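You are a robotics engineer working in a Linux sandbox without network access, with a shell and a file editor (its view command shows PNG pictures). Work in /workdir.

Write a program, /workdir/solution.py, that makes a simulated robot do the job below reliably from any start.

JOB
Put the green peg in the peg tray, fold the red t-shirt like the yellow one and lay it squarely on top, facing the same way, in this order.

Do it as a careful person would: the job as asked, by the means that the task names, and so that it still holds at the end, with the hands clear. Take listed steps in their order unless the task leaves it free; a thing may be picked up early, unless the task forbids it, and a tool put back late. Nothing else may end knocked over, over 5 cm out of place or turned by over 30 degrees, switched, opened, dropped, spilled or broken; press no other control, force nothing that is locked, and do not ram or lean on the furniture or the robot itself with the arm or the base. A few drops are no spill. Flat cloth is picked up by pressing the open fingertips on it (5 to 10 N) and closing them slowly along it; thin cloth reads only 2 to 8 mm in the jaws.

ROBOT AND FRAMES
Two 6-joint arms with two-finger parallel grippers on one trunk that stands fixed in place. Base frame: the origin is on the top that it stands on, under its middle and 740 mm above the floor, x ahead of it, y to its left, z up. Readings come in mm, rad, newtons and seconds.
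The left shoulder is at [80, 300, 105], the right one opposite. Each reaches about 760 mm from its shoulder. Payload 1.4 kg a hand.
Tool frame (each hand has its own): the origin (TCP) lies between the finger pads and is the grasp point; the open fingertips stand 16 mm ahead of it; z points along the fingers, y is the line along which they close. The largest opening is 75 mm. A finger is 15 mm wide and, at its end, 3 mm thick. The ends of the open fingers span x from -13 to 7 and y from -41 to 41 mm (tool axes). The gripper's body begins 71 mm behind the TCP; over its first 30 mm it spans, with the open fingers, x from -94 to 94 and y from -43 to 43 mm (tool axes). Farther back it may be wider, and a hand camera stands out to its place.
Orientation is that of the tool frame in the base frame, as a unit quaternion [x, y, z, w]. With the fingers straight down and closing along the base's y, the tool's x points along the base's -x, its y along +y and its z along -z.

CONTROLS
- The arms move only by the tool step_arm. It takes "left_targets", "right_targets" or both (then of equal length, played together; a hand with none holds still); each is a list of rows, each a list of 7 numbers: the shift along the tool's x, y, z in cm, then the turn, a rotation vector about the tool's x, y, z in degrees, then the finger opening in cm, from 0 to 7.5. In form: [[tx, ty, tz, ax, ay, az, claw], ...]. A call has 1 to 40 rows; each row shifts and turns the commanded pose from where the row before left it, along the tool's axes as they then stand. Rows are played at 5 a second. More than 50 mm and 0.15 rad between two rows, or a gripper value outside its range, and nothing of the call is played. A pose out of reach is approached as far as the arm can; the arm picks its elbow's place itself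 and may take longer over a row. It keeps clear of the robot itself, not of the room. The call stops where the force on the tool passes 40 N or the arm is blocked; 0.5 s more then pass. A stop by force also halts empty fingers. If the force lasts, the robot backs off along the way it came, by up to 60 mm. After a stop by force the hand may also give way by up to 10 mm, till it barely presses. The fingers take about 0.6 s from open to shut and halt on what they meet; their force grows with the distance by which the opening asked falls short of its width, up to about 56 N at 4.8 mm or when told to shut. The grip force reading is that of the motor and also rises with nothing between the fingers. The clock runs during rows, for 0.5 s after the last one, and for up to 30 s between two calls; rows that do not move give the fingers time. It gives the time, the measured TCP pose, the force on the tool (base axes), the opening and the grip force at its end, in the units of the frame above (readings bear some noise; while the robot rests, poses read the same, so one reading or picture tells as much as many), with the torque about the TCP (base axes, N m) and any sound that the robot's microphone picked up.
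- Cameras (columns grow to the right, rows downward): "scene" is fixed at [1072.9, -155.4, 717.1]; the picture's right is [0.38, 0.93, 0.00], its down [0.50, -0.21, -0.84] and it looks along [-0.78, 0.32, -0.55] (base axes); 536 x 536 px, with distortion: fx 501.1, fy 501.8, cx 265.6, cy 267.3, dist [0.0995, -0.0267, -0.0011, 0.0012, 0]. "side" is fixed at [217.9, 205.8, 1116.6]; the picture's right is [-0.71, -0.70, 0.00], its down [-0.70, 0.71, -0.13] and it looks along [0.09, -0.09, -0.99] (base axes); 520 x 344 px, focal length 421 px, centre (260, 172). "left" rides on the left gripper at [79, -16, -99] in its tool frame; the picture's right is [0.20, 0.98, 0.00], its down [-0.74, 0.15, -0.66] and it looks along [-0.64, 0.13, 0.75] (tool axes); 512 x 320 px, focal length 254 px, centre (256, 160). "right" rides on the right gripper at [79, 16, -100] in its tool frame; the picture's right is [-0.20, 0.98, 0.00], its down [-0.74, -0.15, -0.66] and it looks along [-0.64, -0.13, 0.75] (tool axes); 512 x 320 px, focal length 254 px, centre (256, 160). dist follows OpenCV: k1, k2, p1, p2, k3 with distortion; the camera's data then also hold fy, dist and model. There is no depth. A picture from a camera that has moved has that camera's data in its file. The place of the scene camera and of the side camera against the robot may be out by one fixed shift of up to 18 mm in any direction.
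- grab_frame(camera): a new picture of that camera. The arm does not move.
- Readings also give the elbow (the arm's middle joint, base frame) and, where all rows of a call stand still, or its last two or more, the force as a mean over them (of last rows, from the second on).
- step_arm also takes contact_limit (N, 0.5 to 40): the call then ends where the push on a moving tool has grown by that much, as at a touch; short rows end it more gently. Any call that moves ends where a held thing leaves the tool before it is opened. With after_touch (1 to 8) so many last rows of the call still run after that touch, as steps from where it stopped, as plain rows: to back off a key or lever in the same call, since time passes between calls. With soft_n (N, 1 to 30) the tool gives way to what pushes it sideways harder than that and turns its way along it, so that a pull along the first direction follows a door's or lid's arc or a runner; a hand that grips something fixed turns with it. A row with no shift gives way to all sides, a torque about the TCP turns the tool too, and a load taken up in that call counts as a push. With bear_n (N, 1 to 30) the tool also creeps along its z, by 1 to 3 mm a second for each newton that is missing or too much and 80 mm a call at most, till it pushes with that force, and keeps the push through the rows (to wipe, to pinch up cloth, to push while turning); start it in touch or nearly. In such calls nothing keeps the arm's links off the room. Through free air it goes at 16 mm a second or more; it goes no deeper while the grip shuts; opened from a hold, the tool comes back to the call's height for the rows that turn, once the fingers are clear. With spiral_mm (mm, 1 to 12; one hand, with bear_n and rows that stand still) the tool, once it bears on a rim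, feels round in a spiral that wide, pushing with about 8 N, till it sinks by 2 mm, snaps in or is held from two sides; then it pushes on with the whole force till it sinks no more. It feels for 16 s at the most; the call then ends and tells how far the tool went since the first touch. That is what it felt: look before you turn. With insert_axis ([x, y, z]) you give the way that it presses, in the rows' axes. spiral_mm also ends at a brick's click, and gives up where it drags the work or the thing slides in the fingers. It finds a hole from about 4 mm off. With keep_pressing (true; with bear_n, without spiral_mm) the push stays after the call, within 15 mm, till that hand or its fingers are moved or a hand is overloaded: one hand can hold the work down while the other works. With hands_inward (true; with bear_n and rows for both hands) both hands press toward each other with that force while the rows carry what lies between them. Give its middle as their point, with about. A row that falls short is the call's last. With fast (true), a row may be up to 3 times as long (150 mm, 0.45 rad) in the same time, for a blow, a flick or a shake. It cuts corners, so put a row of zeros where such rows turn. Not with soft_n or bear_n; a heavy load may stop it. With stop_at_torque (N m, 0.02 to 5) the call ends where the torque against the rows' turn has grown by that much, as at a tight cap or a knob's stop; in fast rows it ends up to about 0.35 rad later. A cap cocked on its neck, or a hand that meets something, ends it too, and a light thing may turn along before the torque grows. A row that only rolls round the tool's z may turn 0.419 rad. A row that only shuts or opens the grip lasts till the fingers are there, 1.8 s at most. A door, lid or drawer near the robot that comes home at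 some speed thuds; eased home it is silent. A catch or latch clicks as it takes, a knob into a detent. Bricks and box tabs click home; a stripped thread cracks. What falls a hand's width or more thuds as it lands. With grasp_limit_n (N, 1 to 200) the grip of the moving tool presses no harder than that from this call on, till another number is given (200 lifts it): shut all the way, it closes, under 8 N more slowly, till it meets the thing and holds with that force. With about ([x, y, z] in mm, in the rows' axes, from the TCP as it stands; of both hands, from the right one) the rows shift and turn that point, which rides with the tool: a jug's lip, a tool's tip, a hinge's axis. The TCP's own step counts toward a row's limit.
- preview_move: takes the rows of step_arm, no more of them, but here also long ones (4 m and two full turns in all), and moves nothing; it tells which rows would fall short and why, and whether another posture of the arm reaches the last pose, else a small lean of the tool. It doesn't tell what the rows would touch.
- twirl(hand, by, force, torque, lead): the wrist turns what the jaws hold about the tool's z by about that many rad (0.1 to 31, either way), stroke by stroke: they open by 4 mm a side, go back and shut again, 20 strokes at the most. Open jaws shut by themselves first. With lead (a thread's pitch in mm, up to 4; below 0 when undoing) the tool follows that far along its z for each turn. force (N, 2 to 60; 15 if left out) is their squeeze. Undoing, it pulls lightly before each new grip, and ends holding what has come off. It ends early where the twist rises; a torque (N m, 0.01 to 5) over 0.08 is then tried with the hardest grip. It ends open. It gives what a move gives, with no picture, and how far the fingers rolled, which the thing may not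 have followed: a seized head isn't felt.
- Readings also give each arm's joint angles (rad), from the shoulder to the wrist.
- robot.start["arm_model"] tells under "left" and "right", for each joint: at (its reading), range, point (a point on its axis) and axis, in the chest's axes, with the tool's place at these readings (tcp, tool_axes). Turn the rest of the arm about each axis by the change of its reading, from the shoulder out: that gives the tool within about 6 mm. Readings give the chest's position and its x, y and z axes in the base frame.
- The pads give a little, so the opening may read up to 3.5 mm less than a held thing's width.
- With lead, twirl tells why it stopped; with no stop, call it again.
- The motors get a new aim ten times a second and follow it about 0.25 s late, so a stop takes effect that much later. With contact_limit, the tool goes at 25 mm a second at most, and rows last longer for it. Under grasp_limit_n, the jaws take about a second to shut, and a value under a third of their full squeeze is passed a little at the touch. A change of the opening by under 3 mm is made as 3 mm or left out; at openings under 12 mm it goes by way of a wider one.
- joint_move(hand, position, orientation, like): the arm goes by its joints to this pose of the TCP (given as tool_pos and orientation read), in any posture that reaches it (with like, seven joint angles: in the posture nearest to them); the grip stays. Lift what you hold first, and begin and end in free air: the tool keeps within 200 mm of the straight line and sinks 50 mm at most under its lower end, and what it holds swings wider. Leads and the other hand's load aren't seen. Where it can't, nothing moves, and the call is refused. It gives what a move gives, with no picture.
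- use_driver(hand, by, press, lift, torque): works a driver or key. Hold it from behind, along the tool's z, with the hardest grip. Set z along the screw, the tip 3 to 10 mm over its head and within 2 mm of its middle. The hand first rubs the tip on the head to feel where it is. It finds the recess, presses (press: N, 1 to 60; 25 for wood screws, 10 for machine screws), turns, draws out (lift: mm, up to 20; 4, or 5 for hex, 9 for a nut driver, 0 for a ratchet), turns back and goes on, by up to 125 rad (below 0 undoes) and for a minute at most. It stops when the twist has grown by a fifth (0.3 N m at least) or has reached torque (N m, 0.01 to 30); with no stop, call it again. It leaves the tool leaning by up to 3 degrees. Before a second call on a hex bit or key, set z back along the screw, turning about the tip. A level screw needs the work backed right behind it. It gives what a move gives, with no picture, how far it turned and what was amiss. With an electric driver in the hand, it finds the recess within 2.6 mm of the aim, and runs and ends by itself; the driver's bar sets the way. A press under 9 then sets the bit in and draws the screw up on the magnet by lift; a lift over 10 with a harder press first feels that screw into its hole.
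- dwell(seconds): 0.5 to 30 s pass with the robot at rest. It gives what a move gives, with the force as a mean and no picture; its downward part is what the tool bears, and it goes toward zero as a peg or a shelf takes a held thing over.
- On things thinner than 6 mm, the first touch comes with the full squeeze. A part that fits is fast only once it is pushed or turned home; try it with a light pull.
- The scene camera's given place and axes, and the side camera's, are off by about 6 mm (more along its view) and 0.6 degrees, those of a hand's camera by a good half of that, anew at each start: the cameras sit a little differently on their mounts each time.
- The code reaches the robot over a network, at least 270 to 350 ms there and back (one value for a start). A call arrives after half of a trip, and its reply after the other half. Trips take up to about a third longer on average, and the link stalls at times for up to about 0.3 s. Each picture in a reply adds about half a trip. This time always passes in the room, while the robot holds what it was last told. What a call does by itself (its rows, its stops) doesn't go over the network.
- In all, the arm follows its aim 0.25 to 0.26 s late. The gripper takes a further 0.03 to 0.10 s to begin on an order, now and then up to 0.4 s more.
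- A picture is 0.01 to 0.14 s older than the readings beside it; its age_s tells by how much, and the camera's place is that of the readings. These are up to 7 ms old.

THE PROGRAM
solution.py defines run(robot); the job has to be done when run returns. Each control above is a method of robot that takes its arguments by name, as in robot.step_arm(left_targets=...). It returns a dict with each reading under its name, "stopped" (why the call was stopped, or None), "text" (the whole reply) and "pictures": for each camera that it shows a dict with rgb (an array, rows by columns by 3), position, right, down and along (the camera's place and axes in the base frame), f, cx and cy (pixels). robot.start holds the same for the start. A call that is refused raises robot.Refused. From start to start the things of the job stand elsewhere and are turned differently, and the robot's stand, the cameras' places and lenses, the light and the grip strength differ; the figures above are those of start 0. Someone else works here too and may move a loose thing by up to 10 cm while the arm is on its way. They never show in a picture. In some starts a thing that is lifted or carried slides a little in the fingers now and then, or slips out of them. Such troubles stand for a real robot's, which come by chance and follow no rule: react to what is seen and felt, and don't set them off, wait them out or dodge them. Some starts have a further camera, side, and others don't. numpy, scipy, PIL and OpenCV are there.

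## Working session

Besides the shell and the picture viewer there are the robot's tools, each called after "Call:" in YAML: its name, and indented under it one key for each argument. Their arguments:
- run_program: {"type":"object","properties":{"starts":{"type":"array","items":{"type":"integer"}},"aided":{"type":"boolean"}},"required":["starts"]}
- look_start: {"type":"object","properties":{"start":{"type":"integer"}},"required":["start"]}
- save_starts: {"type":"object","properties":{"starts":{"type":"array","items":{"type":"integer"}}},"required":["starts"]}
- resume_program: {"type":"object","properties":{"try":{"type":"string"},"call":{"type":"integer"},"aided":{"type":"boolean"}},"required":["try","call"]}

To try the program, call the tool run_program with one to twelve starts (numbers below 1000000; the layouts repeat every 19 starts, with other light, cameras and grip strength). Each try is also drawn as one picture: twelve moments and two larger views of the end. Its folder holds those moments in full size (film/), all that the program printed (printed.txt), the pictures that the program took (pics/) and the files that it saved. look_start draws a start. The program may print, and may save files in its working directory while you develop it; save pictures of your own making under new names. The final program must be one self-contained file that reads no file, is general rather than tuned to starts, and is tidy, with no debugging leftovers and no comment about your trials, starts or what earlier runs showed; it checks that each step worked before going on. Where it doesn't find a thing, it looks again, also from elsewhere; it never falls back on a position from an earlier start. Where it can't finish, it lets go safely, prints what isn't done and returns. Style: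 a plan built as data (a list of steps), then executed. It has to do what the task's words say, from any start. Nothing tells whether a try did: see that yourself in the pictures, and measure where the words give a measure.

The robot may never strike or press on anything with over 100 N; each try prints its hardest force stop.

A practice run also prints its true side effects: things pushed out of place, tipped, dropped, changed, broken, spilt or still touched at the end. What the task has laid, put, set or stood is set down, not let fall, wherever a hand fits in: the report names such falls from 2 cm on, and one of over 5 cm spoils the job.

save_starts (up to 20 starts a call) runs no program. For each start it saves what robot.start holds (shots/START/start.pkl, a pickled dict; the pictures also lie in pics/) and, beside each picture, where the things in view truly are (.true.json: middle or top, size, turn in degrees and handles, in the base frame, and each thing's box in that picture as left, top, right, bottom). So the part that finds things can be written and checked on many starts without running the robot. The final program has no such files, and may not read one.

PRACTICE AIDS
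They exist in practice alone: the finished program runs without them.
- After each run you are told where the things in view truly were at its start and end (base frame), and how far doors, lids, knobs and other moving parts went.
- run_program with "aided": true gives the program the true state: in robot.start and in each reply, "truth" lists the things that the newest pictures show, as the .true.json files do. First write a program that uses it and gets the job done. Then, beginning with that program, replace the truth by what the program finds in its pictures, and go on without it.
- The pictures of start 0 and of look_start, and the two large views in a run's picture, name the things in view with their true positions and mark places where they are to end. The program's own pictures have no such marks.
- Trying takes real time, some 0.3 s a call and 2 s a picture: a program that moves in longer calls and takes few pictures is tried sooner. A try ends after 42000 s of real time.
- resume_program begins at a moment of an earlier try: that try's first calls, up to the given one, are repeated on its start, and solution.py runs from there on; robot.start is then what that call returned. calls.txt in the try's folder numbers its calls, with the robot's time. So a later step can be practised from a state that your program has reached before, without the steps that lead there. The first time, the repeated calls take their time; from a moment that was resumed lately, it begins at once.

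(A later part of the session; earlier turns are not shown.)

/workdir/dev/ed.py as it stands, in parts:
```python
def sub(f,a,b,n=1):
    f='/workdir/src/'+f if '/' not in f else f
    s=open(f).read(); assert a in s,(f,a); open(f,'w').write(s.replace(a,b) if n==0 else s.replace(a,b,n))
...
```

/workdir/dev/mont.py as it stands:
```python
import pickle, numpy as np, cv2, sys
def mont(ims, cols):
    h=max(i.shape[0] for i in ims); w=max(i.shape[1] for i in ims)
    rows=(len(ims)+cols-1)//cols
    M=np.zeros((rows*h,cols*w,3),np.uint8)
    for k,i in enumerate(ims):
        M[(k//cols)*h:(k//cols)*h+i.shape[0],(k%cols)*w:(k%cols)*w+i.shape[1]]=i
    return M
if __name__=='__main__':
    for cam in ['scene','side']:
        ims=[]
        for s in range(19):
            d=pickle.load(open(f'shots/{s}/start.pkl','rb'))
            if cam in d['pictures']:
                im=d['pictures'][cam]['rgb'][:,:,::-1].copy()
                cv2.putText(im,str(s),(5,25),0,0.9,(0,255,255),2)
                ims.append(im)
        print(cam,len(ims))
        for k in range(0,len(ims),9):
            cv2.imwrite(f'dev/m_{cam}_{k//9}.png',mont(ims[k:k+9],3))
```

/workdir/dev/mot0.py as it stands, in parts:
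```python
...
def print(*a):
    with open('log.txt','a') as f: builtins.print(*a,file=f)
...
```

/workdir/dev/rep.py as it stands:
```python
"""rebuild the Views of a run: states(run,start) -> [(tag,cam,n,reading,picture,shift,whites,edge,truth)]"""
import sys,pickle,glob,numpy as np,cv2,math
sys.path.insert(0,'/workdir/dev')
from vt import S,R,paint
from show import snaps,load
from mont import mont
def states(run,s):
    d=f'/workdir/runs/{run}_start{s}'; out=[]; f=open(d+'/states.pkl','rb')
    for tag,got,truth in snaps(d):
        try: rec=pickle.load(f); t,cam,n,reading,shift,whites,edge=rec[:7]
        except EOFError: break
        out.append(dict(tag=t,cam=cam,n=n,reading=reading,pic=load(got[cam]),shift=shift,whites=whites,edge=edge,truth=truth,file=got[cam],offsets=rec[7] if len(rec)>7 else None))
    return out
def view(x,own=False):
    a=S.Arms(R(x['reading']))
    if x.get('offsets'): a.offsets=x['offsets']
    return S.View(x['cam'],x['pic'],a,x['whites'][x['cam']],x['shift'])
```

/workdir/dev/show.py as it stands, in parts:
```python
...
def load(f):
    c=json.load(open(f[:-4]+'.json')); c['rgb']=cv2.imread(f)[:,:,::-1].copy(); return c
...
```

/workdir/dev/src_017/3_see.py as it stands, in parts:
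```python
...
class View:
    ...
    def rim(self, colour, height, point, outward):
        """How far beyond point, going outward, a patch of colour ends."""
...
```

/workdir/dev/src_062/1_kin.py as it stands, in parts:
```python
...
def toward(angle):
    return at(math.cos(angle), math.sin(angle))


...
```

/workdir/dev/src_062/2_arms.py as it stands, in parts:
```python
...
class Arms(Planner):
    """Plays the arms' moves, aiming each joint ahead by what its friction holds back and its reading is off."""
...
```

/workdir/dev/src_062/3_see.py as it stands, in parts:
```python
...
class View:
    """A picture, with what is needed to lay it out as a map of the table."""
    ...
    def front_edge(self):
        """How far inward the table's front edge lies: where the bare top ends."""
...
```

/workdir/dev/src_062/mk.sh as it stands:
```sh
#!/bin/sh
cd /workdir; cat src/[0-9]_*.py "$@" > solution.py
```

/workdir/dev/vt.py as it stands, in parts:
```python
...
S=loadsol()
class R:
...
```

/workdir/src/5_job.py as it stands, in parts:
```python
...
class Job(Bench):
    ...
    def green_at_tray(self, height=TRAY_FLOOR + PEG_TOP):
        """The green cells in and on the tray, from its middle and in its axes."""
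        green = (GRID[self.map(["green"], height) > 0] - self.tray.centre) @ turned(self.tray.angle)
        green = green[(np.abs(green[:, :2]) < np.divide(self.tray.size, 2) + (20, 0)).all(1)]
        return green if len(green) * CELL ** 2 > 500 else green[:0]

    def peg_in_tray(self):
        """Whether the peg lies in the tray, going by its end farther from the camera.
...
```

Call:
run_program:
  starts: [0,1,2,3,4,5,7,9,11,13,625,606]
  aided: true

```text
start 0: the program ran to its end; ended at 46 s after 20 calls; force stops 0; side effects: none; picture: runs/067_start0/film.png
truly, at the start (base frame, mm): green peg middle [252.0, -82.0, 8.0], turned 65.0 degrees; peg tray top [421.0, 533.0, 5.0], turned 42.0 degrees; red t-shirt middle [318.0, 105.0, 26.0], its own corners (two of the hem, then the upper outer ends) [[306.0, 119.0, 1.0], [310.0, 52.0, 1.0], [313.0, 10.0, 5.0], [293.0, 200.0, 1.0]], the middle of its top edge [266.0, 2.0, 1.0], 24% lying open; folded yellow t-shirt middle [606.0, 292.0, 31.0], turned 46.0 degrees; folded blue t-shirt middle [605.0, 289.0, 10.0], turned 43.0 degrees; peg tray middle [421.0, 533.0, 15.0], turned 42.0 degrees; blue peg middle [410.0, 552.0, 13.0], turned 45.0 degrees
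truly, at the end (base frame, mm): green peg middle [443.0, 527.0, 13.0], turned -138.0 degrees; peg tray top [422.0, 532.0, 5.0], turned 42.0 degrees; red t-shirt middle [318.0, 105.0, 26.0], its own corners (two of the hem, then the upper outer ends) [[306.0, 119.0, 1.0], [310.0, 52.0, 1.0], [313.0, 10.0, 5.0], [293.0, 200.0, 1.0]], the middle of its top edge [266.0, 2.0, 1.0], 24% lying open; blue peg middle [411.0, 552.0, 13.0], turned 45.0 degrees; peg tray middle [422.0, 532.0, 15.0], turned 42.0 degrees
Done.

start 1: the program ran to its end; ended at 46 s after 20 calls; force stops 0; side effects: none; picture: runs/067_start1/film.png
truly, at the start (base frame, mm): green peg middle [206.0, -194.0, 8.0], turned 13.0 degrees; peg tray top [354.0, 400.0, 5.0], turned 45.0 degrees; red t-shirt middle [334.0, 126.0, 26.0], its own corners (two of the hem, then the upper outer ends) [[331.0, 145.0, 1.0], [298.0, 87.0, 1.0], [278.0, 50.0, 5.0], [365.0, 220.0, 1.0]], the middle of its top edge [235.0, 68.0, 1.0], 24% lying open; peg tray middle [354.0, 400.0, 15.0], turned 45.0 degrees; blue peg middle [342.0, 420.0, 13.0], turned 48.0 degrees; folded yellow t-shirt middle [573.0, 264.0, 31.0], turned 41.0 degrees; folded blue t-shirt middle [575.0, 263.0, 10.0], turned 38.0 degrees
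truly, at the end (base frame, mm): green peg middle [344.0, 376.0, 26.0], turned 45.0 degrees; peg tray top [351.0, 397.0, 5.0], turned 44.0 degrees; red t-shirt middle [334.0, 126.0, 26.0], its own corners (two of the hem, then the upper outer ends) [[331.0, 145.0, 1.0], [298.0, 87.0, 1.0], [278.0, 50.0, 5.0], [365.0, 220.0, 1.0]], the middle of its top edge [235.0, 68.0, 1.0], 24% lying open; blue peg middle [333.0, 411.0, 13.0], turned 48.0 degrees; peg tray middle [351.0, 397.0, 15.0], turned 44.0 degrees
Done.

start 2: the program ran to its end; ended at 51 s after 21 calls; force stops 0; side effects: none; picture: runs/067_start2/film.png
truly, at the start (base frame, mm): green peg middle [263.0, -172.0, 8.0], turned -179.0 degrees; peg tray top [401.0, 439.0, 5.0], turned 61.0 degrees; red t-shirt middle [369.0, 138.0, 26.0], its own corners (two of the hem, then the upper outer ends) [[369.0, 157.0, 1.0], [328.0, 104.0, 1.0], [302.0, 70.0, 5.0], [414.0, 226.0, 1.0]], the middle of its top edge [262.0, 95.0, 1.0], 24% lying open; peg tray middle [401.0, 439.0, 15.0], turned 61.0 degrees; blue peg middle [384.0, 454.0, 13.0], turned 64.0 degrees; folded yellow t-shirt middle [663.0, 351.0, 31.0], turned 50.0 degrees; folded blue t-shirt middle [658.0, 347.0, 10.0], turned 47.0 degrees
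truly, at the end (base frame, mm): green peg middle [418.0, 451.0, 13.0], turned 58.0 degrees; peg tray top [401.0, 439.0, 5.0], turned 61.0 degrees; red t-shirt middle [369.0, 138.0, 26.0], its own corners (two of the hem, then the upper outer ends) [[369.0, 157.0, 1.0], [328.0, 104.0, 1.0], [302.0, 70.0, 5.0], [414.0, 226.0, 1.0]], the middle of its top edge [262.0, 95.0, 1.0], 24% lying open; blue peg middle [384.0, 454.0, 13.0], turned 64.0 degrees; peg tray middle [401.0, 439.0, 15.0], turned 61.0 degrees
Done.

start 3: the program ran to its end; ended at 67 s after 32 calls; force stops 0; side effects: none; picture: runs/067_start3/film.png
truly, at the start (base frame, mm): green peg middle [315.0, -24.0, 8.0], turned 12.0 degrees; peg tray top [390.0, 568.0, 5.0], turned 9.0 degrees; red t-shirt middle [294.0, 173.0, 26.0], its own corners (two of the hem, then the upper outer ends) [[281.0, 187.0, 1.0], [284.0, 121.0, 1.0], [287.0, 78.0, 5.0], [270.0, 269.0, 1.0]], the middle of its top edge [241.0, 71.0, 1.0], 24% lying open; peg tray middle [390.0, 568.0, 15.0], turned 9.0 degrees; folded yellow t-shirt middle [660.0, 421.0, 31.0], turned 41.0 degrees; folded blue t-shirt middle [661.0, 420.0, 10.0], turned 39.0 degrees; blue peg middle [391.0, 590.0, 13.0], turned 12.0 degrees
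truly, at the end (base frame, mm): green peg middle [374.0, 545.0, 13.0], turned 8.0 degrees; peg tray top [390.0, 568.0, 5.0], turned 9.0 degrees; red t-shirt middle [294.0, 173.0, 26.0], its own corners (two of the hem, then the upper outer ends) [[281.0, 187.0, 1.0], [284.0, 121.0, 1.0], [287.0, 78.0, 5.0], [270.0, 269.0, 1.0]], the middle of its top edge [241.0, 71.0, 1.0], 24% lying open; blue peg middle [391.0, 590.0, 13.0], turned 12.0 degrees; peg tray middle [390.0, 568.0, 15.0], turned 9.0 degrees
Done.

start 4: the program ran to its end; ended at 67 s after 34 calls; force stops 0; side effects: none; picture: runs/067_start4/film.png
truly, at the start (base frame, mm): green peg middle [235.0, -58.0, 8.0], turned 9.0 degrees; peg tray top [349.0, 503.0, 5.0], turned 50.0 degrees; red t-shirt middle [322.0, 81.0, 26.0], its own corners (two of the hem, then the upper outer ends) [[316.0, 99.0, 1.0], [296.0, 35.0, 1.0], [283.0, -5.0, 5.0], [333.0, 179.0, 1.0]], the middle of its top edge [237.0, 4.0, 1.0], 24% lying open; peg tray middle [349.0, 503.0, 15.0], turned 50.0 degrees; folded yellow t-shirt middle [615.0, 364.0, 31.0], turned 46.0 degrees; folded blue t-shirt middle [614.0, 361.0, 10.0], turned 43.0 degrees; blue peg middle [336.0, 521.0, 13.0], turned 53.0 degrees
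truly, at the end (base frame, mm): green peg middle [356.0, 493.0, 13.0], turned 43.0 degrees; peg tray top [351.0, 502.0, 5.0], turned 49.0 degrees; red t-shirt middle [322.0, 81.0, 26.0], its own corners (two of the hem, then the upper outer ends) [[316.0, 99.0, 1.0], [296.0, 35.0, 1.0], [283.0, -5.0, 5.0], [333.0, 179.0, 1.0]], the middle of its top edge [237.0, 4.0, 1.0], 24% lying open; blue peg middle [337.0, 520.0, 13.0], turned 53.0 degrees; peg tray middle [351.0, 502.0, 15.0], turned 49.0 degrees
Done.

start 5: the program ran to its end; ended at 69 s after 34 calls; force stops 0; side effects: none; picture: runs/067_start5/film.png
truly, at the start (base frame, mm): green peg middle [181.0, -95.0, 8.0], turned 174.0 degrees; peg tray top [321.0, 423.0, 5.0], turned 76.0 degrees; red t-shirt middle [230.0, 71.0, 26.0], its own corners (two of the hem, then the upper outer ends) [[219.0, 87.0, 1.0], [213.0, 20.0, 1.0], [210.0, -22.0, 5.0], [219.0, 169.0, 1.0]], the middle of its top edge [163.0, -23.0, 1.0], 24% lying open; folded yellow t-shirt middle [541.0, 309.0, 31.0], turned 52.0 degrees; folded blue t-shirt middle [536.0, 304.0, 10.0], turned 50.0 degrees; peg tray middle [321.0, 423.0, 15.0], turned 76.0 degrees; blue peg middle [301.0, 433.0, 13.0], turned 79.0 degrees
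truly, at the end (base frame, mm): green peg middle [333.0, 402.0, 13.0], turned -100.0 degrees; peg tray top [321.0, 423.0, 5.0], turned 76.0 degrees; red t-shirt middle [230.0, 71.0, 26.0], its own corners (two of the hem, then the upper outer ends) [[219.0, 87.0, 1.0], [213.0, 20.0, 1.0], [210.0, -22.0, 5.0], [219.0, 169.0, 1.0]], the middle of its top edge [163.0, -23.0, 1.0], 24% lying open; blue peg middle [301.0, 433.0, 13.0], turned 79.0 degrees; peg tray middle [321.0, 423.0, 15.0], turned 76.0 degrees
Done.

start 7: the program ran to its end; ended at 44 s after 21 calls; force stops 0; side effects: none; picture: runs/067_start7/film.png
truly, at the start (base frame, mm): green peg middle [225.0, 153.0, 8.0], turned -87.0 degrees; peg tray top [386.0, 538.0, 5.0], turned 30.0 degrees; red t-shirt middle [406.0, 141.0, 26.0], its own corners (two of the hem, then the upper outer ends) [[400.0, 159.0, 1.0], [377.0, 96.0, 1.0], [363.0, 56.0, 5.0], [420.0, 239.0, 1.0]], the middle of its top edge [317.0, 67.0, 1.0], 24% lying open; peg tray middle [386.0, 538.0, 15.0], turned 30.0 degrees; blue peg middle [379.0, 560.0, 13.0], turned 33.0 degrees; folded yellow t-shirt middle [691.0, 381.0, 31.0], turned 52.0 degrees; folded blue t-shirt middle [685.0, 376.0, 10.0], turned 50.0 degrees
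truly, at the end (base frame, mm): green peg middle [395.0, 532.0, 13.0], turned 28.0 degrees; peg tray top [386.0, 538.0, 5.0], turned 30.0 degrees; red t-shirt middle [406.0, 141.0, 26.0], its own corners (two of the hem, then the upper outer ends) [[400.0, 159.0, 1.0], [377.0, 96.0, 1.0], [363.0, 56.0, 5.0], [420.0, 239.0, 1.0]], the middle of its top edge [317.0, 67.0, 1.0], 24% lying open; blue peg middle [379.0, 560.0, 13.0], turned 33.0 degrees; peg tray middle [386.0, 538.0, 15.0], turned 30.0 degrees
Done.

start 9: the program ran to its end; ended at 74 s after 32 calls; force stops 0; side effects: none; picture: runs/067_start9/film.png
truly, at the start (base frame, mm): green peg middle [317.0, -69.0, 8.0], turned -4.0 degrees; peg tray top [485.0, 485.0, 5.0], turned 32.0 degrees; red t-shirt middle [353.0, 203.0, 26.0], its own corners (two of the hem, then the upper outer ends) [[342.0, 218.0, 1.0], [336.0, 152.0, 1.0], [334.0, 110.0, 5.0], [341.0, 301.0, 1.0]], the middle of its top edge [287.0, 109.0, 1.0], 24% lying open; peg tray middle [485.0, 485.0, 15.0], turned 32.0 degrees; blue peg middle [477.0, 506.0, 13.0], turned 35.0 degrees; folded yellow t-shirt middle [676.0, 366.0, 31.0], turned 45.0 degrees; folded blue t-shirt middle [675.0, 363.0, 10.0], turned 43.0 degrees
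truly, at the end (base frame, mm): green peg middle [490.0, 474.0, 13.0], turned 34.0 degrees; peg tray top [484.0, 486.0, 5.0], turned 32.0 degrees; red t-shirt middle [353.0, 203.0, 26.0], its own corners (two of the hem, then the upper outer ends) [[342.0, 218.0, 1.0], [336.0, 152.0, 1.0], [334.0, 110.0, 5.0], [341.0, 301.0, 1.0]], the middle of its top edge [287.0, 109.0, 1.0], 24% lying open; blue peg middle [477.0, 507.0, 13.0], turned 35.0 degrees; peg tray middle [484.0, 486.0, 15.0], turned 32.0 degrees
Done.

start 11: the program ran to its end; ended at 82 s after 38 calls; force stops 0; side effects: none; picture: runs/067_start11/film.png
truly, at the start (base frame, mm): green peg middle [171.0, 18.0, 8.0], turned -142.0 degrees; peg tray top [388.0, 495.0, 5.0], turned 28.0 degrees; red t-shirt middle [348.0, 209.0, 26.0], its own corners (two of the hem, then the upper outer ends) [[343.0, 227.0, 1.0], [314.0, 167.0, 1.0], [296.0, 129.0, 5.0], [373.0, 304.0, 1.0]], the middle of its top edge [252.0, 145.0, 1.0], 24% lying open; peg tray middle [388.0, 495.0, 15.0], turned 28.0 degrees; blue peg middle [382.0, 516.0, 13.0], turned 31.0 degrees; folded yellow t-shirt middle [666.0, 438.0, 31.0], turned 51.0 degrees; folded blue t-shirt middle [661.0, 433.0, 10.0], turned 49.0 degrees
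truly, at the end (base frame, mm): green peg middle [383.0, 486.0, 13.0], turned 28.0 degrees; peg tray top [388.0, 495.0, 5.0], turned 28.0 degrees; red t-shirt middle [348.0, 209.0, 26.0], its own corners (two of the hem, then the upper outer ends) [[343.0, 227.0, 1.0], [314.0, 167.0, 1.0], [296.0, 129.0, 5.0], [373.0, 304.0, 1.0]], the middle of its top edge [252.0, 145.0, 1.0], 24% lying open; blue peg middle [382.0, 516.0, 13.0], turned 31.0 degrees; peg tray middle [388.0, 495.0, 15.0], turned 28.0 degrees
Done.

start 13: the program ran to its end; ended at 65 s after 32 calls; force stops 0; side effects: none; picture: runs/067_start13/film.png
truly, at the start (base frame, mm): green peg middle [273.0, -64.0, 8.0], turned 25.0 degrees; peg tray top [355.0, 448.0, 5.0], turned 84.0 degrees; red t-shirt middle [330.0, 196.0, 26.0], its own corners (two of the hem, then the upper outer ends) [[318.0, 211.0, 1.0], [320.0, 144.0, 1.0], [323.0, 102.0, 5.0], [306.0, 292.0, 1.0]], the middle of its top edge [276.0, 95.0, 1.0], 24% lying open; folded yellow t-shirt middle [559.0, 319.0, 31.0], turned 43.0 degrees; peg tray middle [355.0, 448.0, 15.0], turned 84.0 degrees; folded blue t-shirt middle [559.0, 318.0, 10.0], turned 41.0 degrees; blue peg middle [334.0, 455.0, 13.0], turned 87.0 degrees
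truly, at the end (base frame, mm): green peg middle [367.0, 430.0, 13.0], turned 78.0 degrees; peg tray top [355.0, 448.0, 5.0], turned 84.0 degrees; red t-shirt middle [330.0, 196.0, 26.0], its own corners (two of the hem, then the upper outer ends) [[318.0, 211.0, 1.0], [320.0, 144.0, 1.0], [323.0, 102.0, 5.0], [306.0, 292.0, 1.0]], the middle of its top edge [276.0, 95.0, 1.0], 24% lying open; blue peg middle [334.0, 455.0, 13.0], turned 87.0 degrees; peg tray middle [355.0, 448.0, 15.0], turned 84.0 degrees
Done.

start 625: the program ran to its end; ended at 47 s after 21 calls; force stops 0; side effects: none; picture: runs/067_start625/film.png
truly, at the start (base frame, mm): green peg middle [59.0, -107.0, 8.0], turned -159.0 degrees; peg tray top [349.0, 372.0, 5.0], turned 13.0 degrees; red t-shirt middle [205.0, -17.0, 26.0], its own corners (two of the hem, then the upper outer ends) [[191.0, -5.0, 1.0], [202.0, -70.0, 1.0], [210.0, -112.0, 5.0], [169.0, 75.0, 1.0]], the middle of its top edge [164.0, -125.0, 1.0], 24% lying open; peg tray middle [349.0, 372.0, 15.0], turned 13.0 degrees; blue peg middle [349.0, 394.0, 13.0], turned 16.0 degrees; folded yellow t-shirt middle [477.0, 170.0, 31.0], turned 39.0 degrees; folded blue t-shirt middle [479.0, 170.0, 10.0], turned 36.0 degrees
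truly, at the end (base frame, mm): green peg middle [335.0, 365.0, 13.0], turned -167.0 degrees; peg tray top [349.0, 372.0, 5.0], turned 13.0 degrees; red t-shirt middle [205.0, -17.0, 26.0], its own corners (two of the hem, then the upper outer ends) [[191.0, -5.0, 1.0], [202.0, -70.0, 1.0], [210.0, -112.0, 5.0], [169.0, 75.0, 1.0]], the middle of its top edge [164.0, -124.0, 1.0], 24% lying open; blue peg middle [348.0, 397.0, 13.0], turned 16.0 degrees; peg tray middle [349.0, 372.0, 15.0], turned 13.0 degrees; seedling pot middle [346.0, 841.0, 43.0], turned -45.0 degrees
Done.

start 606: the program ran to its end; ended at 44 s after 21 calls; force stops 0; side effects: none; picture: runs/067_start606/film.png
truly, at the start (base frame, mm): green peg middle [59.0, -107.0, 8.0], turned -159.0 degrees; peg tray top [349.0, 372.0, 5.0], turned 13.0 degrees; red t-shirt middle [205.0, -17.0, 26.0], its own corners (two of the hem, then the upper outer ends) [[191.0, -5.0, 1.0], [202.0, -70.0, 1.0], [210.0, -112.0, 5.0], [169.0, 75.0, 1.0]], the middle of its top edge [164.0, -125.0, 1.0], 24% lying open; peg tray middle [349.0, 372.0, 15.0], turned 13.0 degrees; blue peg middle [349.0, 394.0, 13.0], turned 16.0 degrees; folded yellow t-shirt middle [477.0, 170.0, 31.0], turned 39.0 degrees; folded blue t-shirt middle [479.0, 170.0, 10.0], turned 36.0 degrees
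truly, at the end (base frame, mm): green peg middle [340.0, 364.0, 13.0], turned -169.0 degrees; peg tray top [349.0, 372.0, 5.0], turned 13.0 degrees; red t-shirt middle [205.0, -17.0, 26.0], its own corners (two of the hem, then the upper outer ends) [[191.0, -5.0, 1.0], [202.0, -70.0, 1.0], [210.0, -112.0, 5.0], [169.0, 75.0, 1.0]], the middle of its top edge [164.0, -125.0, 1.0], 24% lying open; blue peg middle [349.0, 395.0, 13.0], turned 16.0 degrees; peg tray middle [349.0, 372.0, 15.0], turned 13.0 degrees; seedling pot middle [346.0, 841.0, 43.0], turned -45.0 degrees
Done.
```

```bash
cd /workdir; for d in runs/067_start*; do grep -H "TRIAL\|SETBACK" $d/log.txt | sed 's/runs.067_//; s/.log.txt//'; done; python3 - <<'EOF'
import sys; sys.path.insert(0,'dev')
from rep import *
import pickle
base=pickle.load(open('/workdir/shots/0/start.pkl','rb')); arms=S.Arms(R(base)); arms.posture=lambda hands=S.HANDS: S.PARKED
class J(S.Job):
    def __init__(s,v): s.views=[v]; s.edge=v.front_edge(); s.offset=np.zeros(3)
    def find_pile(s): pass
for n in ('025','036'):
    j=J(S.View('side',load(f'runs/065_start625/pics/{n}_side.png'),arms)); r=j.peg_in_tray()
    sg=np.sign((j.tray.centre - j.views[0].position) @ S.toward(j.tray.angle)); x=j.green_at_tray()[:,0]*sg; rim=j.green_at_tray(30)[:,0]*sg
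    print('old 625',n,'far',round(np.percentile(x,99.8)-50),'rim',round(rim.min()),round(rim.max()),r)
EOF
```

```text
start0:TRIAL wrong 22 z 13.0 off 13 far 12 rim -43 58 cells 0 -> True
start1:TRIAL wrong -22 z 26.0 off -20 far -24 rim -70 26 cells 0 -> True
start11:   SETBACK done the pile is not in view
start11:TRIAL wrong 25 z 13.0 off -9 far -10 rim -59 40 cells 0 -> None
start11:   SETBACK done the pile is not in view
start11:TRIAL wrong 25 z 13.0 off -9 far -9 rim -59 40 cells 0 -> True
start13:TRIAL wrong -25 z 27.0 off -32 far -36 rim -83 15 cells 45 -> False
start13:TRIAL wrong -25 z 13.0 off -17 far -21 rim -68 29 cells 0 -> True
start2:TRIAL wrong 27 z 13.0 off 19 far 16 rim -36 65 cells 0 -> True
start3:TRIAL wrong -27 z 29.0 off -39 far -40 rim -86 9 cells 71 -> False
start3:TRIAL wrong -27 z 13.0 off -18 far -19 rim -64 30 cells 0 -> True
start4:TRIAL wrong 33 z 28.0 off 37 far 37 rim -16 85 cells 48 -> False
start4:TRIAL wrong 33 z 13.0 off -4 far -7 rim -57 41 cells 0 -> True
start5:TRIAL wrong -33 z 28.0 off -39 far -42 rim -87 7 cells 57 -> False
start5:TRIAL wrong -33 z 13.0 off -17 far -19 rim -68 30 cells 0 -> True
start606:TRIAL wrong 0 z 13.0 off -11 far -14 rim -63 34 cells 0 -> True
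start625:TRIAL wrong 0 z 13.0 off -15 far -18 rim -68 30 cells 0 -> True
start7:TRIAL wrong 18 z 13.0 off 5 far -5 rim -56 45 cells 0 -> True
start9:   SETBACK act the green thing is not where it was
start9:TRIAL wrong -18 z 13.0 off -1 far -5 rim -59 41 cells 0 -> True
old 625 025 far -19 rim -68 29 True
old 625 036 far -18 rim -68 30 True
```

```bash
cd /workdir; grep -n "covers_rim" -n src/*.py; sed -n "$(grep -n 'def peg_in_tray' src/5_job.py | cut -d: -f1),+45p" src/5_job.py; cat dev/ed.py
```

```text
src/5_job.py:66:        covers_rim = (np.abs(self.green_at_tray(TRAY_TOP)[:, 0]) > TRAY_SIZE[0] / 2 - 2).sum() > 2
src/5_job.py:67:        return len(beyond) > 0 and abs(np.percentile(beyond, 99.8) - PEG_SIZE[0] / 2) < (17 if covers_rim else 25)
    def peg_in_tray(self):
        """Whether the peg lies in the tray, going by its end farther from the camera.

        Close to an end wall, it must also leave the rim uncovered.
        """
        self.tray = self.find_box(TRAY_COLOURS, (0, TRAY_TOP), TRAY_SIZE)
        self.find_pile()
        beyond = self.green_at_tray()[:, 0] * np.sign((self.tray.centre - self.views[0].position) @ toward(self.tray.angle))
        covers_rim = (np.abs(self.green_at_tray(TRAY_TOP)[:, 0]) > TRAY_SIZE[0] / 2 - 2).sum() > 2
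        return len(beyond) > 0 and abs(np.percentile(beyond, 99.8) - PEG_SIZE[0] / 2) < (17 if covers_rim else 25)

    def hold_on(self, peg):
        """Where to take the peg: as near its middle as the robot's own body allows, with more to spare at each go."""
        places = peg.centre - 8 * UP + np.outer(np.arange(-36, 37, 3), toward(peg.angle))
        return max(places, key=lambda place: min(14 * self.goes, leeway(place)) - 0.2 * length(place - peg.centre))

    def take_peg(self):
        """Take the peg from the table or off the tray's rim.

        Returns the hand's miss there, and how far the peg's middle lies toward the camera's side of the hand.
        """
        arms, (rise, opening) = self.arms, (10, 32) if len(self.green_at_tray()) else (0, 52)
        peg = seen = self.find_box(["green"], (rise + 6, rise + PEG_TOP - 4), PEG_SIZE)
        posture, pinches = self.stance({"left": Pinch(self.hold_on(peg), left_of(toward(peg.angle)))})
        arms.travel(arms.shifted(posture, 62 * UP + 14 * left_of(pinches["left"].closing)), 70)
        for glance in range(3):
            last, seen = seen, self.find_again(self.grab("left"), ["green"], seen)
            if glance and length(seen.centre - last.centre) < 9:
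                break
            closing = left_of(toward(seen.angle))
            closing *= np.sign(closing @ pinches["left"].closing)
            posture = arms.through(posture, [{"left": gripping(self.hold_on(seen), closing)}])[0][0]
            self.settle(posture, opening)
        arms.move([Leg([arms.shifted(posture, 6 * UP)], opening, 14), Leg([posture], opening, 8), Leg([posture], 0)],
                  grasp_limit_n=25)
        if not 11 < arms.opening("left") < PEG_SIZE[1] + 1:
            loose = arms.opening("left") + 8
            arms.move([Leg([posture], loose), Leg([arms.shifted(posture, 50 * UP)], loose, 20)])
            raise Setback("the fingers do not hold just the peg")
        self.taken = posture
        return np.clip((seen.centre - peg.centre) * FLAT, -25, 25), (seen.centre - self.hold_on(seen)) @ left_of(closing)

    def put_peg(self):
        """Look into the tray with the peg in hand, and set it down beside the peg that lies there."""
        arms, (miss, slid) = self.arms, self.take_peg()
        tray = self.tray._replace(centre=self.tray.centre + miss / 2)
def sub(f,a,b,n=1):
    f='/workdir/src/'+f if '/' not in f else f
    s=open(f).read(); assert a in s,(f,a); open(f,'w').write(s.replace(a,b) if n==0 else s.replace(a,b,n))
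def block(f,start,end,new):
    """replace from start up to (not including) end"""
    f='/workdir/src/'+f if '/' not in f else f
    s=open(f).read(); i=s.index(start); j=s.index(end,i+1) if end else len(s); open(f,'w').write(s[:i]+new+s[j:])
```

```bash
cd /workdir; python3 - <<'E'
import sys; sys.path.insert(0,'dev')
from ed import sub
sub('5_job.py','(17 if covers_rim else 25)','(17 if covers_rim else 22.5)')
E
src/mk.sh src/dbg.py dev/r21.py; timeout 400 python3 dev/fake2.py 0 3 7 12 17 | grep "WARN\|SETB\|SHORT\|Not done\|Error\|Done"; src/mk.sh src/run.py; cp solution.py dev/solution_068.py; python3 -c "import ast;ast.parse(open('solution.py').read())"; wc -l solution.py; tail -30 solution.py; grep -n "open(\|print(\|truth" solution.py
```

```text
Done.
Done.
WARN open_heap OWN left [368.3  11.7  -4.9]
Done.
Done.
Done.
WARN open_heap OWN right [  22.3 -287.8  122.3]
1388 solution.py
    trouble, fresh = None, bool(job.views)
    for job.goes in range(TRIES + 1):
        try:
            if trouble:
                job.let_go()
            if trouble or not fresh:
                job.look(isinstance(trouble, Unseen))
            trouble, fresh = None, False
            if step.done(job):
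                return None
            if job.goes < TRIES:
                step.act(job)
        except Stuck as reason:
            return reason
        except (Setback, ValueError, IndexError, cv2.error) as error:
            trouble = error
    return trouble or "it did not come out right"


def execute(job):
    undone = {}
    for step in PLAN:
        trouble = "an earlier step failed" if step.needs in undone else work_at(job, step)
        if trouble:
            undone[step.act] = "Not done: %s (%s)." % (step.words, trouble)
    print("\n".join(undone.values()) or "Done.")


def run(robot):
    execute(Job(robot))
748:    def footprint(self, colours, heights, views=None, gaps=1):
760:            field = self.footprint(colours, heights, views, 7) * (GRID[..., :2] > (LEFT_END, self.edge)).all(2)
777:        outlines = blobs(self.footprint(["red"], heights or [3]), 8000)
1157:    def heap_is_open(self):
1384:    print("\n".join(undone.values()) or "Done.")
```

Call:
run_program:
  starts: [635,636,637,638,639,640,641,642,643,644,645,646]

```text
start 635: the program ran to its end; ended at 286 s after 134 calls; force stops 0; side effects: none; picture: runs/068_start635/film.png
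truly, at the start (base frame, mm): green peg middle [117.0, 15.0, 8.0], turned 165.0 degrees; peg tray top [410.0, 508.0, 5.0], turned 29.0 degrees; red t-shirt middle [405.0, 144.0, 26.0], its own corners (two of the hem, then the upper outer ends) [[401.0, 162.0, 1.0], [372.0, 102.0, 1.0], [355.0, 63.0, 5.0], [429.0, 240.0, 1.0]], the middle of its top edge [310.0, 79.0, 1.0], 24% lying open; peg tray middle [410.0, 508.0, 15.0], turned 29.0 degrees; blue peg middle [404.0, 530.0, 13.0], turned 32.0 degrees; folded yellow t-shirt middle [672.0, 448.0, 31.0], turned 46.0 degrees; folded blue t-shirt middle [671.0, 445.0, 10.0], turned 43.0 degrees
truly, at the end (base frame, mm): green peg middle [416.0, 488.0, 13.0], turned -151.0 degrees; peg tray top [411.0, 506.0, 5.0], turned 29.0 degrees; red t-shirt middle [663.0, 446.0, 53.0], its own corners (two of the hem, then the upper outer ends) [[604.0, 502.0, 44.0], [602.0, 538.0, 43.0], [628.0, 432.0, 51.0], [666.0, 493.0, 42.0]], the middle of its top edge [561.0, 495.0, 45.0], 28% lying open; blue peg middle [405.0, 528.0, 13.0], turned 32.0 degrees; peg tray middle [411.0, 506.0, 15.0], turned 29.0 degrees
Done.

start 636: the program ran to its end; ended at 278 s after 126 calls; force stops 0; side effects: none; picture: runs/068_start636/film.png
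truly, at the start (base frame, mm): green peg middle [317.0, -69.0, 8.0], turned -4.0 degrees; peg tray top [485.0, 485.0, 5.0], turned 32.0 degrees; red t-shirt middle [353.0, 203.0, 26.0], its own corners (two of the hem, then the upper outer ends) [[342.0, 218.0, 1.0], [336.0, 152.0, 1.0], [334.0, 110.0, 5.0], [341.0, 301.0, 1.0]], the middle of its top edge [287.0, 109.0, 1.0], 24% lying open; peg tray middle [485.0, 485.0, 15.0], turned 32.0 degrees; blue peg middle [477.0, 506.0, 13.0], turned 35.0 degrees; folded yellow t-shirt middle [676.0, 366.0, 31.0], turned 45.0 degrees; folded blue t-shirt middle [675.0, 363.0, 10.0], turned 43.0 degrees
truly, at the end (base frame, mm): green peg middle [488.0, 479.0, 13.0], turned 30.0 degrees; peg tray top [485.0, 485.0, 5.0], turned 32.0 degrees; red t-shirt middle [675.0, 338.0, 53.0], its own corners (two of the hem, then the upper outer ends) [[591.0, 379.0, 43.0], [612.0, 407.0, 43.0], [612.0, 327.0, 53.0], [692.0, 371.0, 42.0]], the middle of its top edge [578.0, 406.0, 45.0], 28% lying open; blue peg middle [477.0, 506.0, 13.0], turned 35.0 degrees; peg tray middle [485.0, 485.0, 15.0], turned 32.0 degrees
Done.

start 637: the program ran to its end; ended at 291 s after 122 calls; force stops 0; side effects: none; picture: runs/068_start637/film.png
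truly, at the start (base frame, mm): green peg middle [196.0, -209.0, 8.0], turned 64.0 degrees; peg tray top [485.0, 513.0, 5.0], turned 62.0 degrees; red t-shirt middle [347.0, 131.0, 26.0], its own corners (two of the hem, then the upper outer ends) [[336.0, 147.0, 1.0], [332.0, 80.0, 1.0], [330.0, 38.0, 5.0], [334.0, 229.0, 1.0]], the middle of its top edge [283.0, 36.0, 1.0], 24% lying open; folded yellow t-shirt middle [562.0, 252.0, 31.0], turned 49.0 degrees; folded blue t-shirt middle [558.0, 249.0, 10.0], turned 47.0 degrees; peg tray middle [485.0, 513.0, 15.0], turned 62.0 degrees; blue peg middle [468.0, 528.0, 13.0], turned 65.0 degrees
truly, at the end (base frame, mm): green peg middle [487.0, 511.0, 14.0], turned -118.0 degrees; peg tray top [485.0, 513.0, 5.0], turned 62.0 degrees; red t-shirt middle [569.0, 256.0, 54.0], its own corners (two of the hem, then the upper outer ends) [[502.0, 307.0, 43.0], [518.0, 322.0, 43.0], [549.0, 259.0, 61.0], [569.0, 307.0, 43.0]], the middle of its top edge [488.0, 338.0, 44.0], 28% lying open; blue peg middle [465.0, 530.0, 13.0], turned 67.0 degrees; peg tray middle [485.0, 513.0, 15.0], turned 62.0 degrees
Done.

start 638: the program ran to its end; ended at 351 s after 166 calls; force stops 0; side effects: none; picture: runs/068_start638/film.png
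truly, at the start (base frame, mm): green peg middle [171.0, 18.0, 8.0], turned -142.0 degrees; peg tray top [388.0, 495.0, 5.0], turned 28.0 degrees; red t-shirt middle [348.0, 209.0, 26.0], its own corners (two of the hem, then the upper outer ends) [[343.0, 227.0, 1.0], [314.0, 167.0, 1.0], [296.0, 129.0, 5.0], [373.0, 304.0, 1.0]], the middle of its top edge [252.0, 145.0, 1.0], 24% lying open; peg tray middle [388.0, 495.0, 15.0], turned 28.0 degrees; blue peg middle [382.0, 516.0, 13.0], turned 31.0 degrees; folded yellow t-shirt middle [666.0, 438.0, 31.0], turned 51.0 degrees; folded blue t-shirt middle [661.0, 433.0, 10.0], turned 49.0 degrees
truly, at the end (base frame, mm): green peg middle [390.0, 485.0, 13.0], turned 28.0 degrees; peg tray top [388.0, 495.0, 5.0], turned 28.0 degrees; red t-shirt middle [654.0, 443.0, 55.0], its own corners (two of the hem, then the upper outer ends) [[606.0, 493.0, 45.0], [594.0, 532.0, 43.0], [638.0, 433.0, 52.0], [642.0, 488.0, 42.0]], the middle of its top edge [551.0, 500.0, 42.0], 28% lying open; blue peg middle [382.0, 516.0, 13.0], turned 31.0 degrees; peg tray middle [388.0, 495.0, 15.0], turned 28.0 degrees
Done.

start 639: the program ran to its end; ended at 260 s after 115 calls; force stops 0; side effects: none; picture: runs/068_start639/film.png
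truly, at the start (base frame, mm): green peg middle [165.0, 81.0, 8.0], turned -24.0 degrees; peg tray top [386.0, 547.0, 5.0], turned 71.0 degrees; red t-shirt middle [341.0, 133.0, 26.0], its own corners (two of the hem, then the upper outer ends) [[329.0, 149.0, 1.0], [327.0, 82.0, 1.0], [326.0, 40.0, 5.0], [324.0, 231.0, 1.0]], the middle of its top edge [279.0, 36.0, 1.0], 24% lying open; folded yellow t-shirt middle [608.0, 310.0, 31.0], turned 43.0 degrees; folded blue t-shirt middle [608.0, 308.0, 10.0], turned 41.0 degrees; peg tray middle [386.0, 547.0, 15.0], turned 71.0 degrees; blue peg middle [367.0, 559.0, 13.0], turned 74.0 degrees
truly, at the end (base frame, mm): green peg middle [396.0, 546.0, 13.0], turned 73.0 degrees; peg tray top [386.0, 547.0, 5.0], turned 71.0 degrees; red t-shirt middle [611.0, 305.0, 55.0], its own corners (two of the hem, then the upper outer ends) [[562.0, 357.0, 43.0], [590.0, 373.0, 52.0], [592.0, 311.0, 54.0], [627.0, 341.0, 43.0]], the middle of its top edge [505.0, 372.0, 43.0], 28% lying open; blue peg middle [367.0, 559.0, 13.0], turned 74.0 degrees; peg tray middle [386.0, 547.0, 15.0], turned 71.0 degrees
Done.

start 640: the program ran to its end; ended at 262 s after 115 calls; force stops 0; side effects: none; picture: runs/068_start640/film.png
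truly, at the start (base frame, mm): green peg middle [273.0, -64.0, 8.0], turned 25.0 degrees; peg tray top [355.0, 448.0, 5.0], turned 84.0 degrees; red t-shirt middle [330.0, 196.0, 26.0], its own corners (two of the hem, then the upper outer ends) [[318.0, 211.0, 1.0], [320.0, 144.0, 1.0], [323.0, 102.0, 5.0], [306.0, 292.0, 1.0]], the middle of its top edge [276.0, 95.0, 1.0], 24% lying open; folded yellow t-shirt middle [559.0, 319.0, 31.0], turned 43.0 degrees; peg tray middle [355.0, 448.0, 15.0], turned 84.0 degrees; folded blue t-shirt middle [559.0, 318.0, 10.0], turned 41.0 degrees; blue peg middle [334.0, 455.0, 13.0], turned 87.0 degrees
truly, at the end (base frame, mm): green peg middle [354.0, 449.0, 13.0], turned 89.0 degrees; peg tray top [355.0, 448.0, 5.0], turned 84.0 degrees; red t-shirt middle [568.0, 309.0, 53.0], its own corners (two of the hem, then the upper outer ends) [[464.0, 365.0, 43.0], [497.0, 388.0, 43.0], [535.0, 274.0, 51.0], [563.0, 343.0, 43.0]], the middle of its top edge [508.0, 392.0, 53.0], 29% lying open; blue peg middle [330.0, 455.0, 13.0], turned 88.0 degrees; peg tray middle [355.0, 448.0, 15.0], turned 84.0 degrees
Done.

start 641: the program ran to its end; ended at 269 s after 124 calls; force stops 0; side effects: none; picture: runs/068_start641/film.png
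truly, at the start (base frame, mm): green peg middle [156.0, -32.0, 8.0], turned -65.0 degrees; peg tray top [375.0, 478.0, 5.0], turned 38.0 degrees; red t-shirt middle [390.0, 152.0, 26.0], its own corners (two of the hem, then the upper outer ends) [[387.0, 170.0, 1.0], [355.0, 111.0, 1.0], [336.0, 74.0, 5.0], [419.0, 246.0, 1.0]], the middle of its top edge [293.0, 91.0, 1.0], 24% lying open; peg tray middle [375.0, 478.0, 15.0], turned 38.0 degrees; blue peg middle [365.0, 498.0, 13.0], turned 41.0 degrees; folded yellow t-shirt middle [643.0, 351.0, 31.0], turned 48.0 degrees; folded blue t-shirt middle [640.0, 348.0, 10.0], turned 45.0 degrees
truly, at the end (base frame, mm): green peg middle [380.0, 460.0, 13.0], turned 40.0 degrees; peg tray top [375.0, 478.0, 5.0], turned 38.0 degrees; red t-shirt middle [636.0, 348.0, 54.0], its own corners (two of the hem, then the upper outer ends) [[565.0, 402.0, 43.0], [595.0, 436.0, 51.0], [606.0, 344.0, 58.0], [632.0, 407.0, 42.0]], the middle of its top edge [549.0, 405.0, 45.0], 27% lying open; blue peg middle [365.0, 498.0, 13.0], turned 41.0 degrees; peg tray middle [375.0, 478.0, 15.0], turned 38.0 degrees
Done.

start 642: the program ran to its end; ended at 290 s after 129 calls; force stops 0; side effects: none; picture: runs/068_start642/film.png
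truly, at the start (base frame, mm): green peg middle [247.0, -120.0, 8.0], turned -99.0 degrees; peg tray top [412.0, 441.0, 5.0], turned 23.0 degrees; red t-shirt middle [297.0, 48.0, 26.0], its own corners (two of the hem, then the upper outer ends) [[283.0, 61.0, 1.0], [293.0, -5.0, 1.0], [300.0, -47.0, 5.0], [264.0, 141.0, 1.0]], the middle of its top edge [255.0, -58.0, 1.0], 24% lying open; peg tray middle [412.0, 441.0, 15.0], turned 23.0 degrees; folded yellow t-shirt middle [557.0, 251.0, 31.0], turned 50.0 degrees; blue peg middle [408.0, 463.0, 13.0], turned 26.0 degrees; folded blue t-shirt middle [552.0, 247.0, 10.0], turned 48.0 degrees
truly, at the end (base frame, mm): green peg middle [406.0, 436.0, 13.0], turned 20.0 degrees; peg tray top [412.0, 441.0, 5.0], turned 23.0 degrees; red t-shirt middle [559.0, 235.0, 53.0], its own corners (two of the hem, then the upper outer ends) [[521.0, 278.0, 43.0], [526.0, 321.0, 45.0], [508.0, 239.0, 58.0], [583.0, 279.0, 43.0]], the middle of its top edge [465.0, 310.0, 46.0], 29% lying open; blue peg middle [408.0, 463.0, 13.0], turned 26.0 degrees; peg tray middle [412.0, 441.0, 15.0], turned 23.0 degrees
Done.

start 643: the program ran to its end; ended at 258 s after 112 calls; force stops 0; side effects: none; picture: runs/068_start643/film.png
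truly, at the start (base frame, mm): green peg middle [233.0, -151.0, 8.0], turned -134.0 degrees; peg tray top [401.0, 396.0, 5.0], turned 48.0 degrees; red t-shirt middle [354.0, 79.0, 26.0], its own corners (two of the hem, then the upper outer ends) [[345.0, 96.0, 1.0], [333.0, 30.0, 1.0], [326.0, -12.0, 5.0], [353.0, 178.0, 1.0]], the middle of its top edge [279.0, -8.0, 1.0], 24% lying open; peg tray middle [401.0, 396.0, 15.0], turned 48.0 degrees; blue peg middle [388.0, 415.0, 13.0], turned 51.0 degrees; folded yellow t-shirt middle [578.0, 270.0, 31.0], turned 44.0 degrees; folded blue t-shirt middle [578.0, 267.0, 10.0], turned 42.0 degrees
truly, at the end (base frame, mm): green peg middle [412.0, 378.0, 13.0], turned -134.0 degrees; peg tray top [402.0, 395.0, 5.0], turned 47.0 degrees; red t-shirt middle [561.0, 262.0, 53.0], its own corners (two of the hem, then the upper outer ends) [[526.0, 312.0, 52.0], [525.0, 361.0, 43.0], [521.0, 254.0, 53.0], [586.0, 321.0, 43.0]], the middle of its top edge [473.0, 337.0, 42.0], 28% lying open; blue peg middle [389.0, 414.0, 13.0], turned 50.0 degrees; peg tray middle [402.0, 395.0, 15.0], turned 47.0 degrees
Done.

start 644: the program ran to its end; ended at 276 s after 127 calls; force stops 0; side effects: none; picture: runs/068_start644/film.png
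truly, at the start (base frame, mm): green peg middle [59.0, -107.0, 8.0], turned -159.0 degrees; peg tray top [349.0, 372.0, 5.0], turned 13.0 degrees; red t-shirt middle [205.0, -17.0, 26.0], its own corners (two of the hem, then the upper outer ends) [[191.0, -5.0, 1.0], [202.0, -70.0, 1.0], [210.0, -112.0, 5.0], [169.0, 75.0, 1.0]], the middle of its top edge [164.0, -125.0, 1.0], 24% lying open; peg tray middle [349.0, 372.0, 15.0], turned 13.0 degrees; blue peg middle [349.0, 394.0, 13.0], turned 16.0 degrees; folded yellow t-shirt middle [477.0, 170.0, 31.0], turned 39.0 degrees; folded blue t-shirt middle [479.0, 170.0, 10.0], turned 36.0 degrees
truly, at the end (base frame, mm): green peg middle [343.0, 356.0, 13.0], turned -166.0 degrees; peg tray top [349.0, 372.0, 5.0], turned 13.0 degrees; red t-shirt middle [455.0, 144.0, 54.0], its own corners (two of the hem, then the upper outer ends) [[374.0, 218.0, 43.0], [415.0, 224.0, 43.0], [418.0, 118.0, 56.0], [452.0, 202.0, 43.0]], the middle of its top edge [391.0, 239.0, 45.0], 27% lying open; blue peg middle [349.0, 394.0, 13.0], turned 16.0 degrees; peg tray middle [349.0, 372.0, 15.0], turned 13.0 degrees; seedling pot middle [346.0, 841.0, 43.0], turned -45.0 degrees
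Done.

start 645: the program ran to its end; ended at 256 s after 109 calls; force stops 0; side effects: none; picture: runs/068_start645/film.png
truly, at the start (base frame, mm): green peg middle [191.0, 6.0, 8.0], turned -164.0 degrees; peg tray top [427.0, 518.0, 5.0], turned 10.0 degrees; red t-shirt middle [399.0, 123.0, 26.0], its own corners (two of the hem, then the upper outer ends) [[398.0, 142.0, 1.0], [359.0, 88.0, 1.0], [335.0, 54.0, 5.0], [439.0, 211.0, 1.0]], the middle of its top edge [294.0, 77.0, 1.0], 24% lying open; folded yellow t-shirt middle [565.0, 259.0, 31.0], turned 47.0 degrees; folded blue t-shirt middle [564.0, 255.0, 10.0], turned 45.0 degrees; peg tray middle [427.0, 518.0, 15.0], turned 10.0 degrees; blue peg middle [428.0, 541.0, 13.0], turned 13.0 degrees
truly, at the end (base frame, mm): green peg middle [422.0, 509.0, 13.0], turned -170.0 degrees; peg tray top [427.0, 518.0, 5.0], turned 10.0 degrees; red t-shirt middle [567.0, 250.0, 53.0], its own corners (two of the hem, then the upper outer ends) [[488.0, 302.0, 43.0], [505.0, 328.0, 43.0], [536.0, 242.0, 52.0], [572.0, 295.0, 43.0]], the middle of its top edge [484.0, 328.0, 52.0], 28% lying open; blue peg middle [428.0, 541.0, 13.0], turned 13.0 degrees; peg tray middle [427.0, 518.0, 15.0], turned 10.0 degrees
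Done.

start 646: the program ran to its end; ended at 268 s after 115 calls; force stops 0; side effects: none; picture: runs/068_start646/film.png
truly, at the start (base frame, mm): green peg middle [252.0, -82.0, 8.0], turned 65.0 degrees; peg tray top [421.0, 533.0, 5.0], turned 42.0 degrees; red t-shirt middle [318.0, 105.0, 26.0], its own corners (two of the hem, then the upper outer ends) [[306.0, 119.0, 1.0], [310.0, 52.0, 1.0], [313.0, 10.0, 5.0], [293.0, 200.0, 1.0]], the middle of its top edge [266.0, 2.0, 1.0], 24% lying open; folded yellow t-shirt middle [606.0, 292.0, 31.0], turned 46.0 degrees; folded blue t-shirt middle [605.0, 289.0, 10.0], turned 43.0 degrees; peg tray middle [421.0, 533.0, 15.0], turned 42.0 degrees; blue peg middle [410.0, 552.0, 13.0], turned 45.0 degrees
truly, at the end (base frame, mm): green peg middle [433.0, 525.0, 13.0], turned -139.0 degrees; peg tray top [421.0, 533.0, 5.0], turned 42.0 degrees; red t-shirt middle [612.0, 288.0, 54.0], its own corners (two of the hem, then the upper outer ends) [[552.0, 348.0, 43.0], [585.0, 361.0, 45.0], [584.0, 291.0, 51.0], [615.0, 340.0, 45.0]], the middle of its top edge [515.0, 354.0, 42.0], 28% lying open; blue peg middle [410.0, 552.0, 13.0], turned 45.0 degrees; peg tray middle [421.0, 533.0, 15.0], turned 42.0 degrees
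Done.
```

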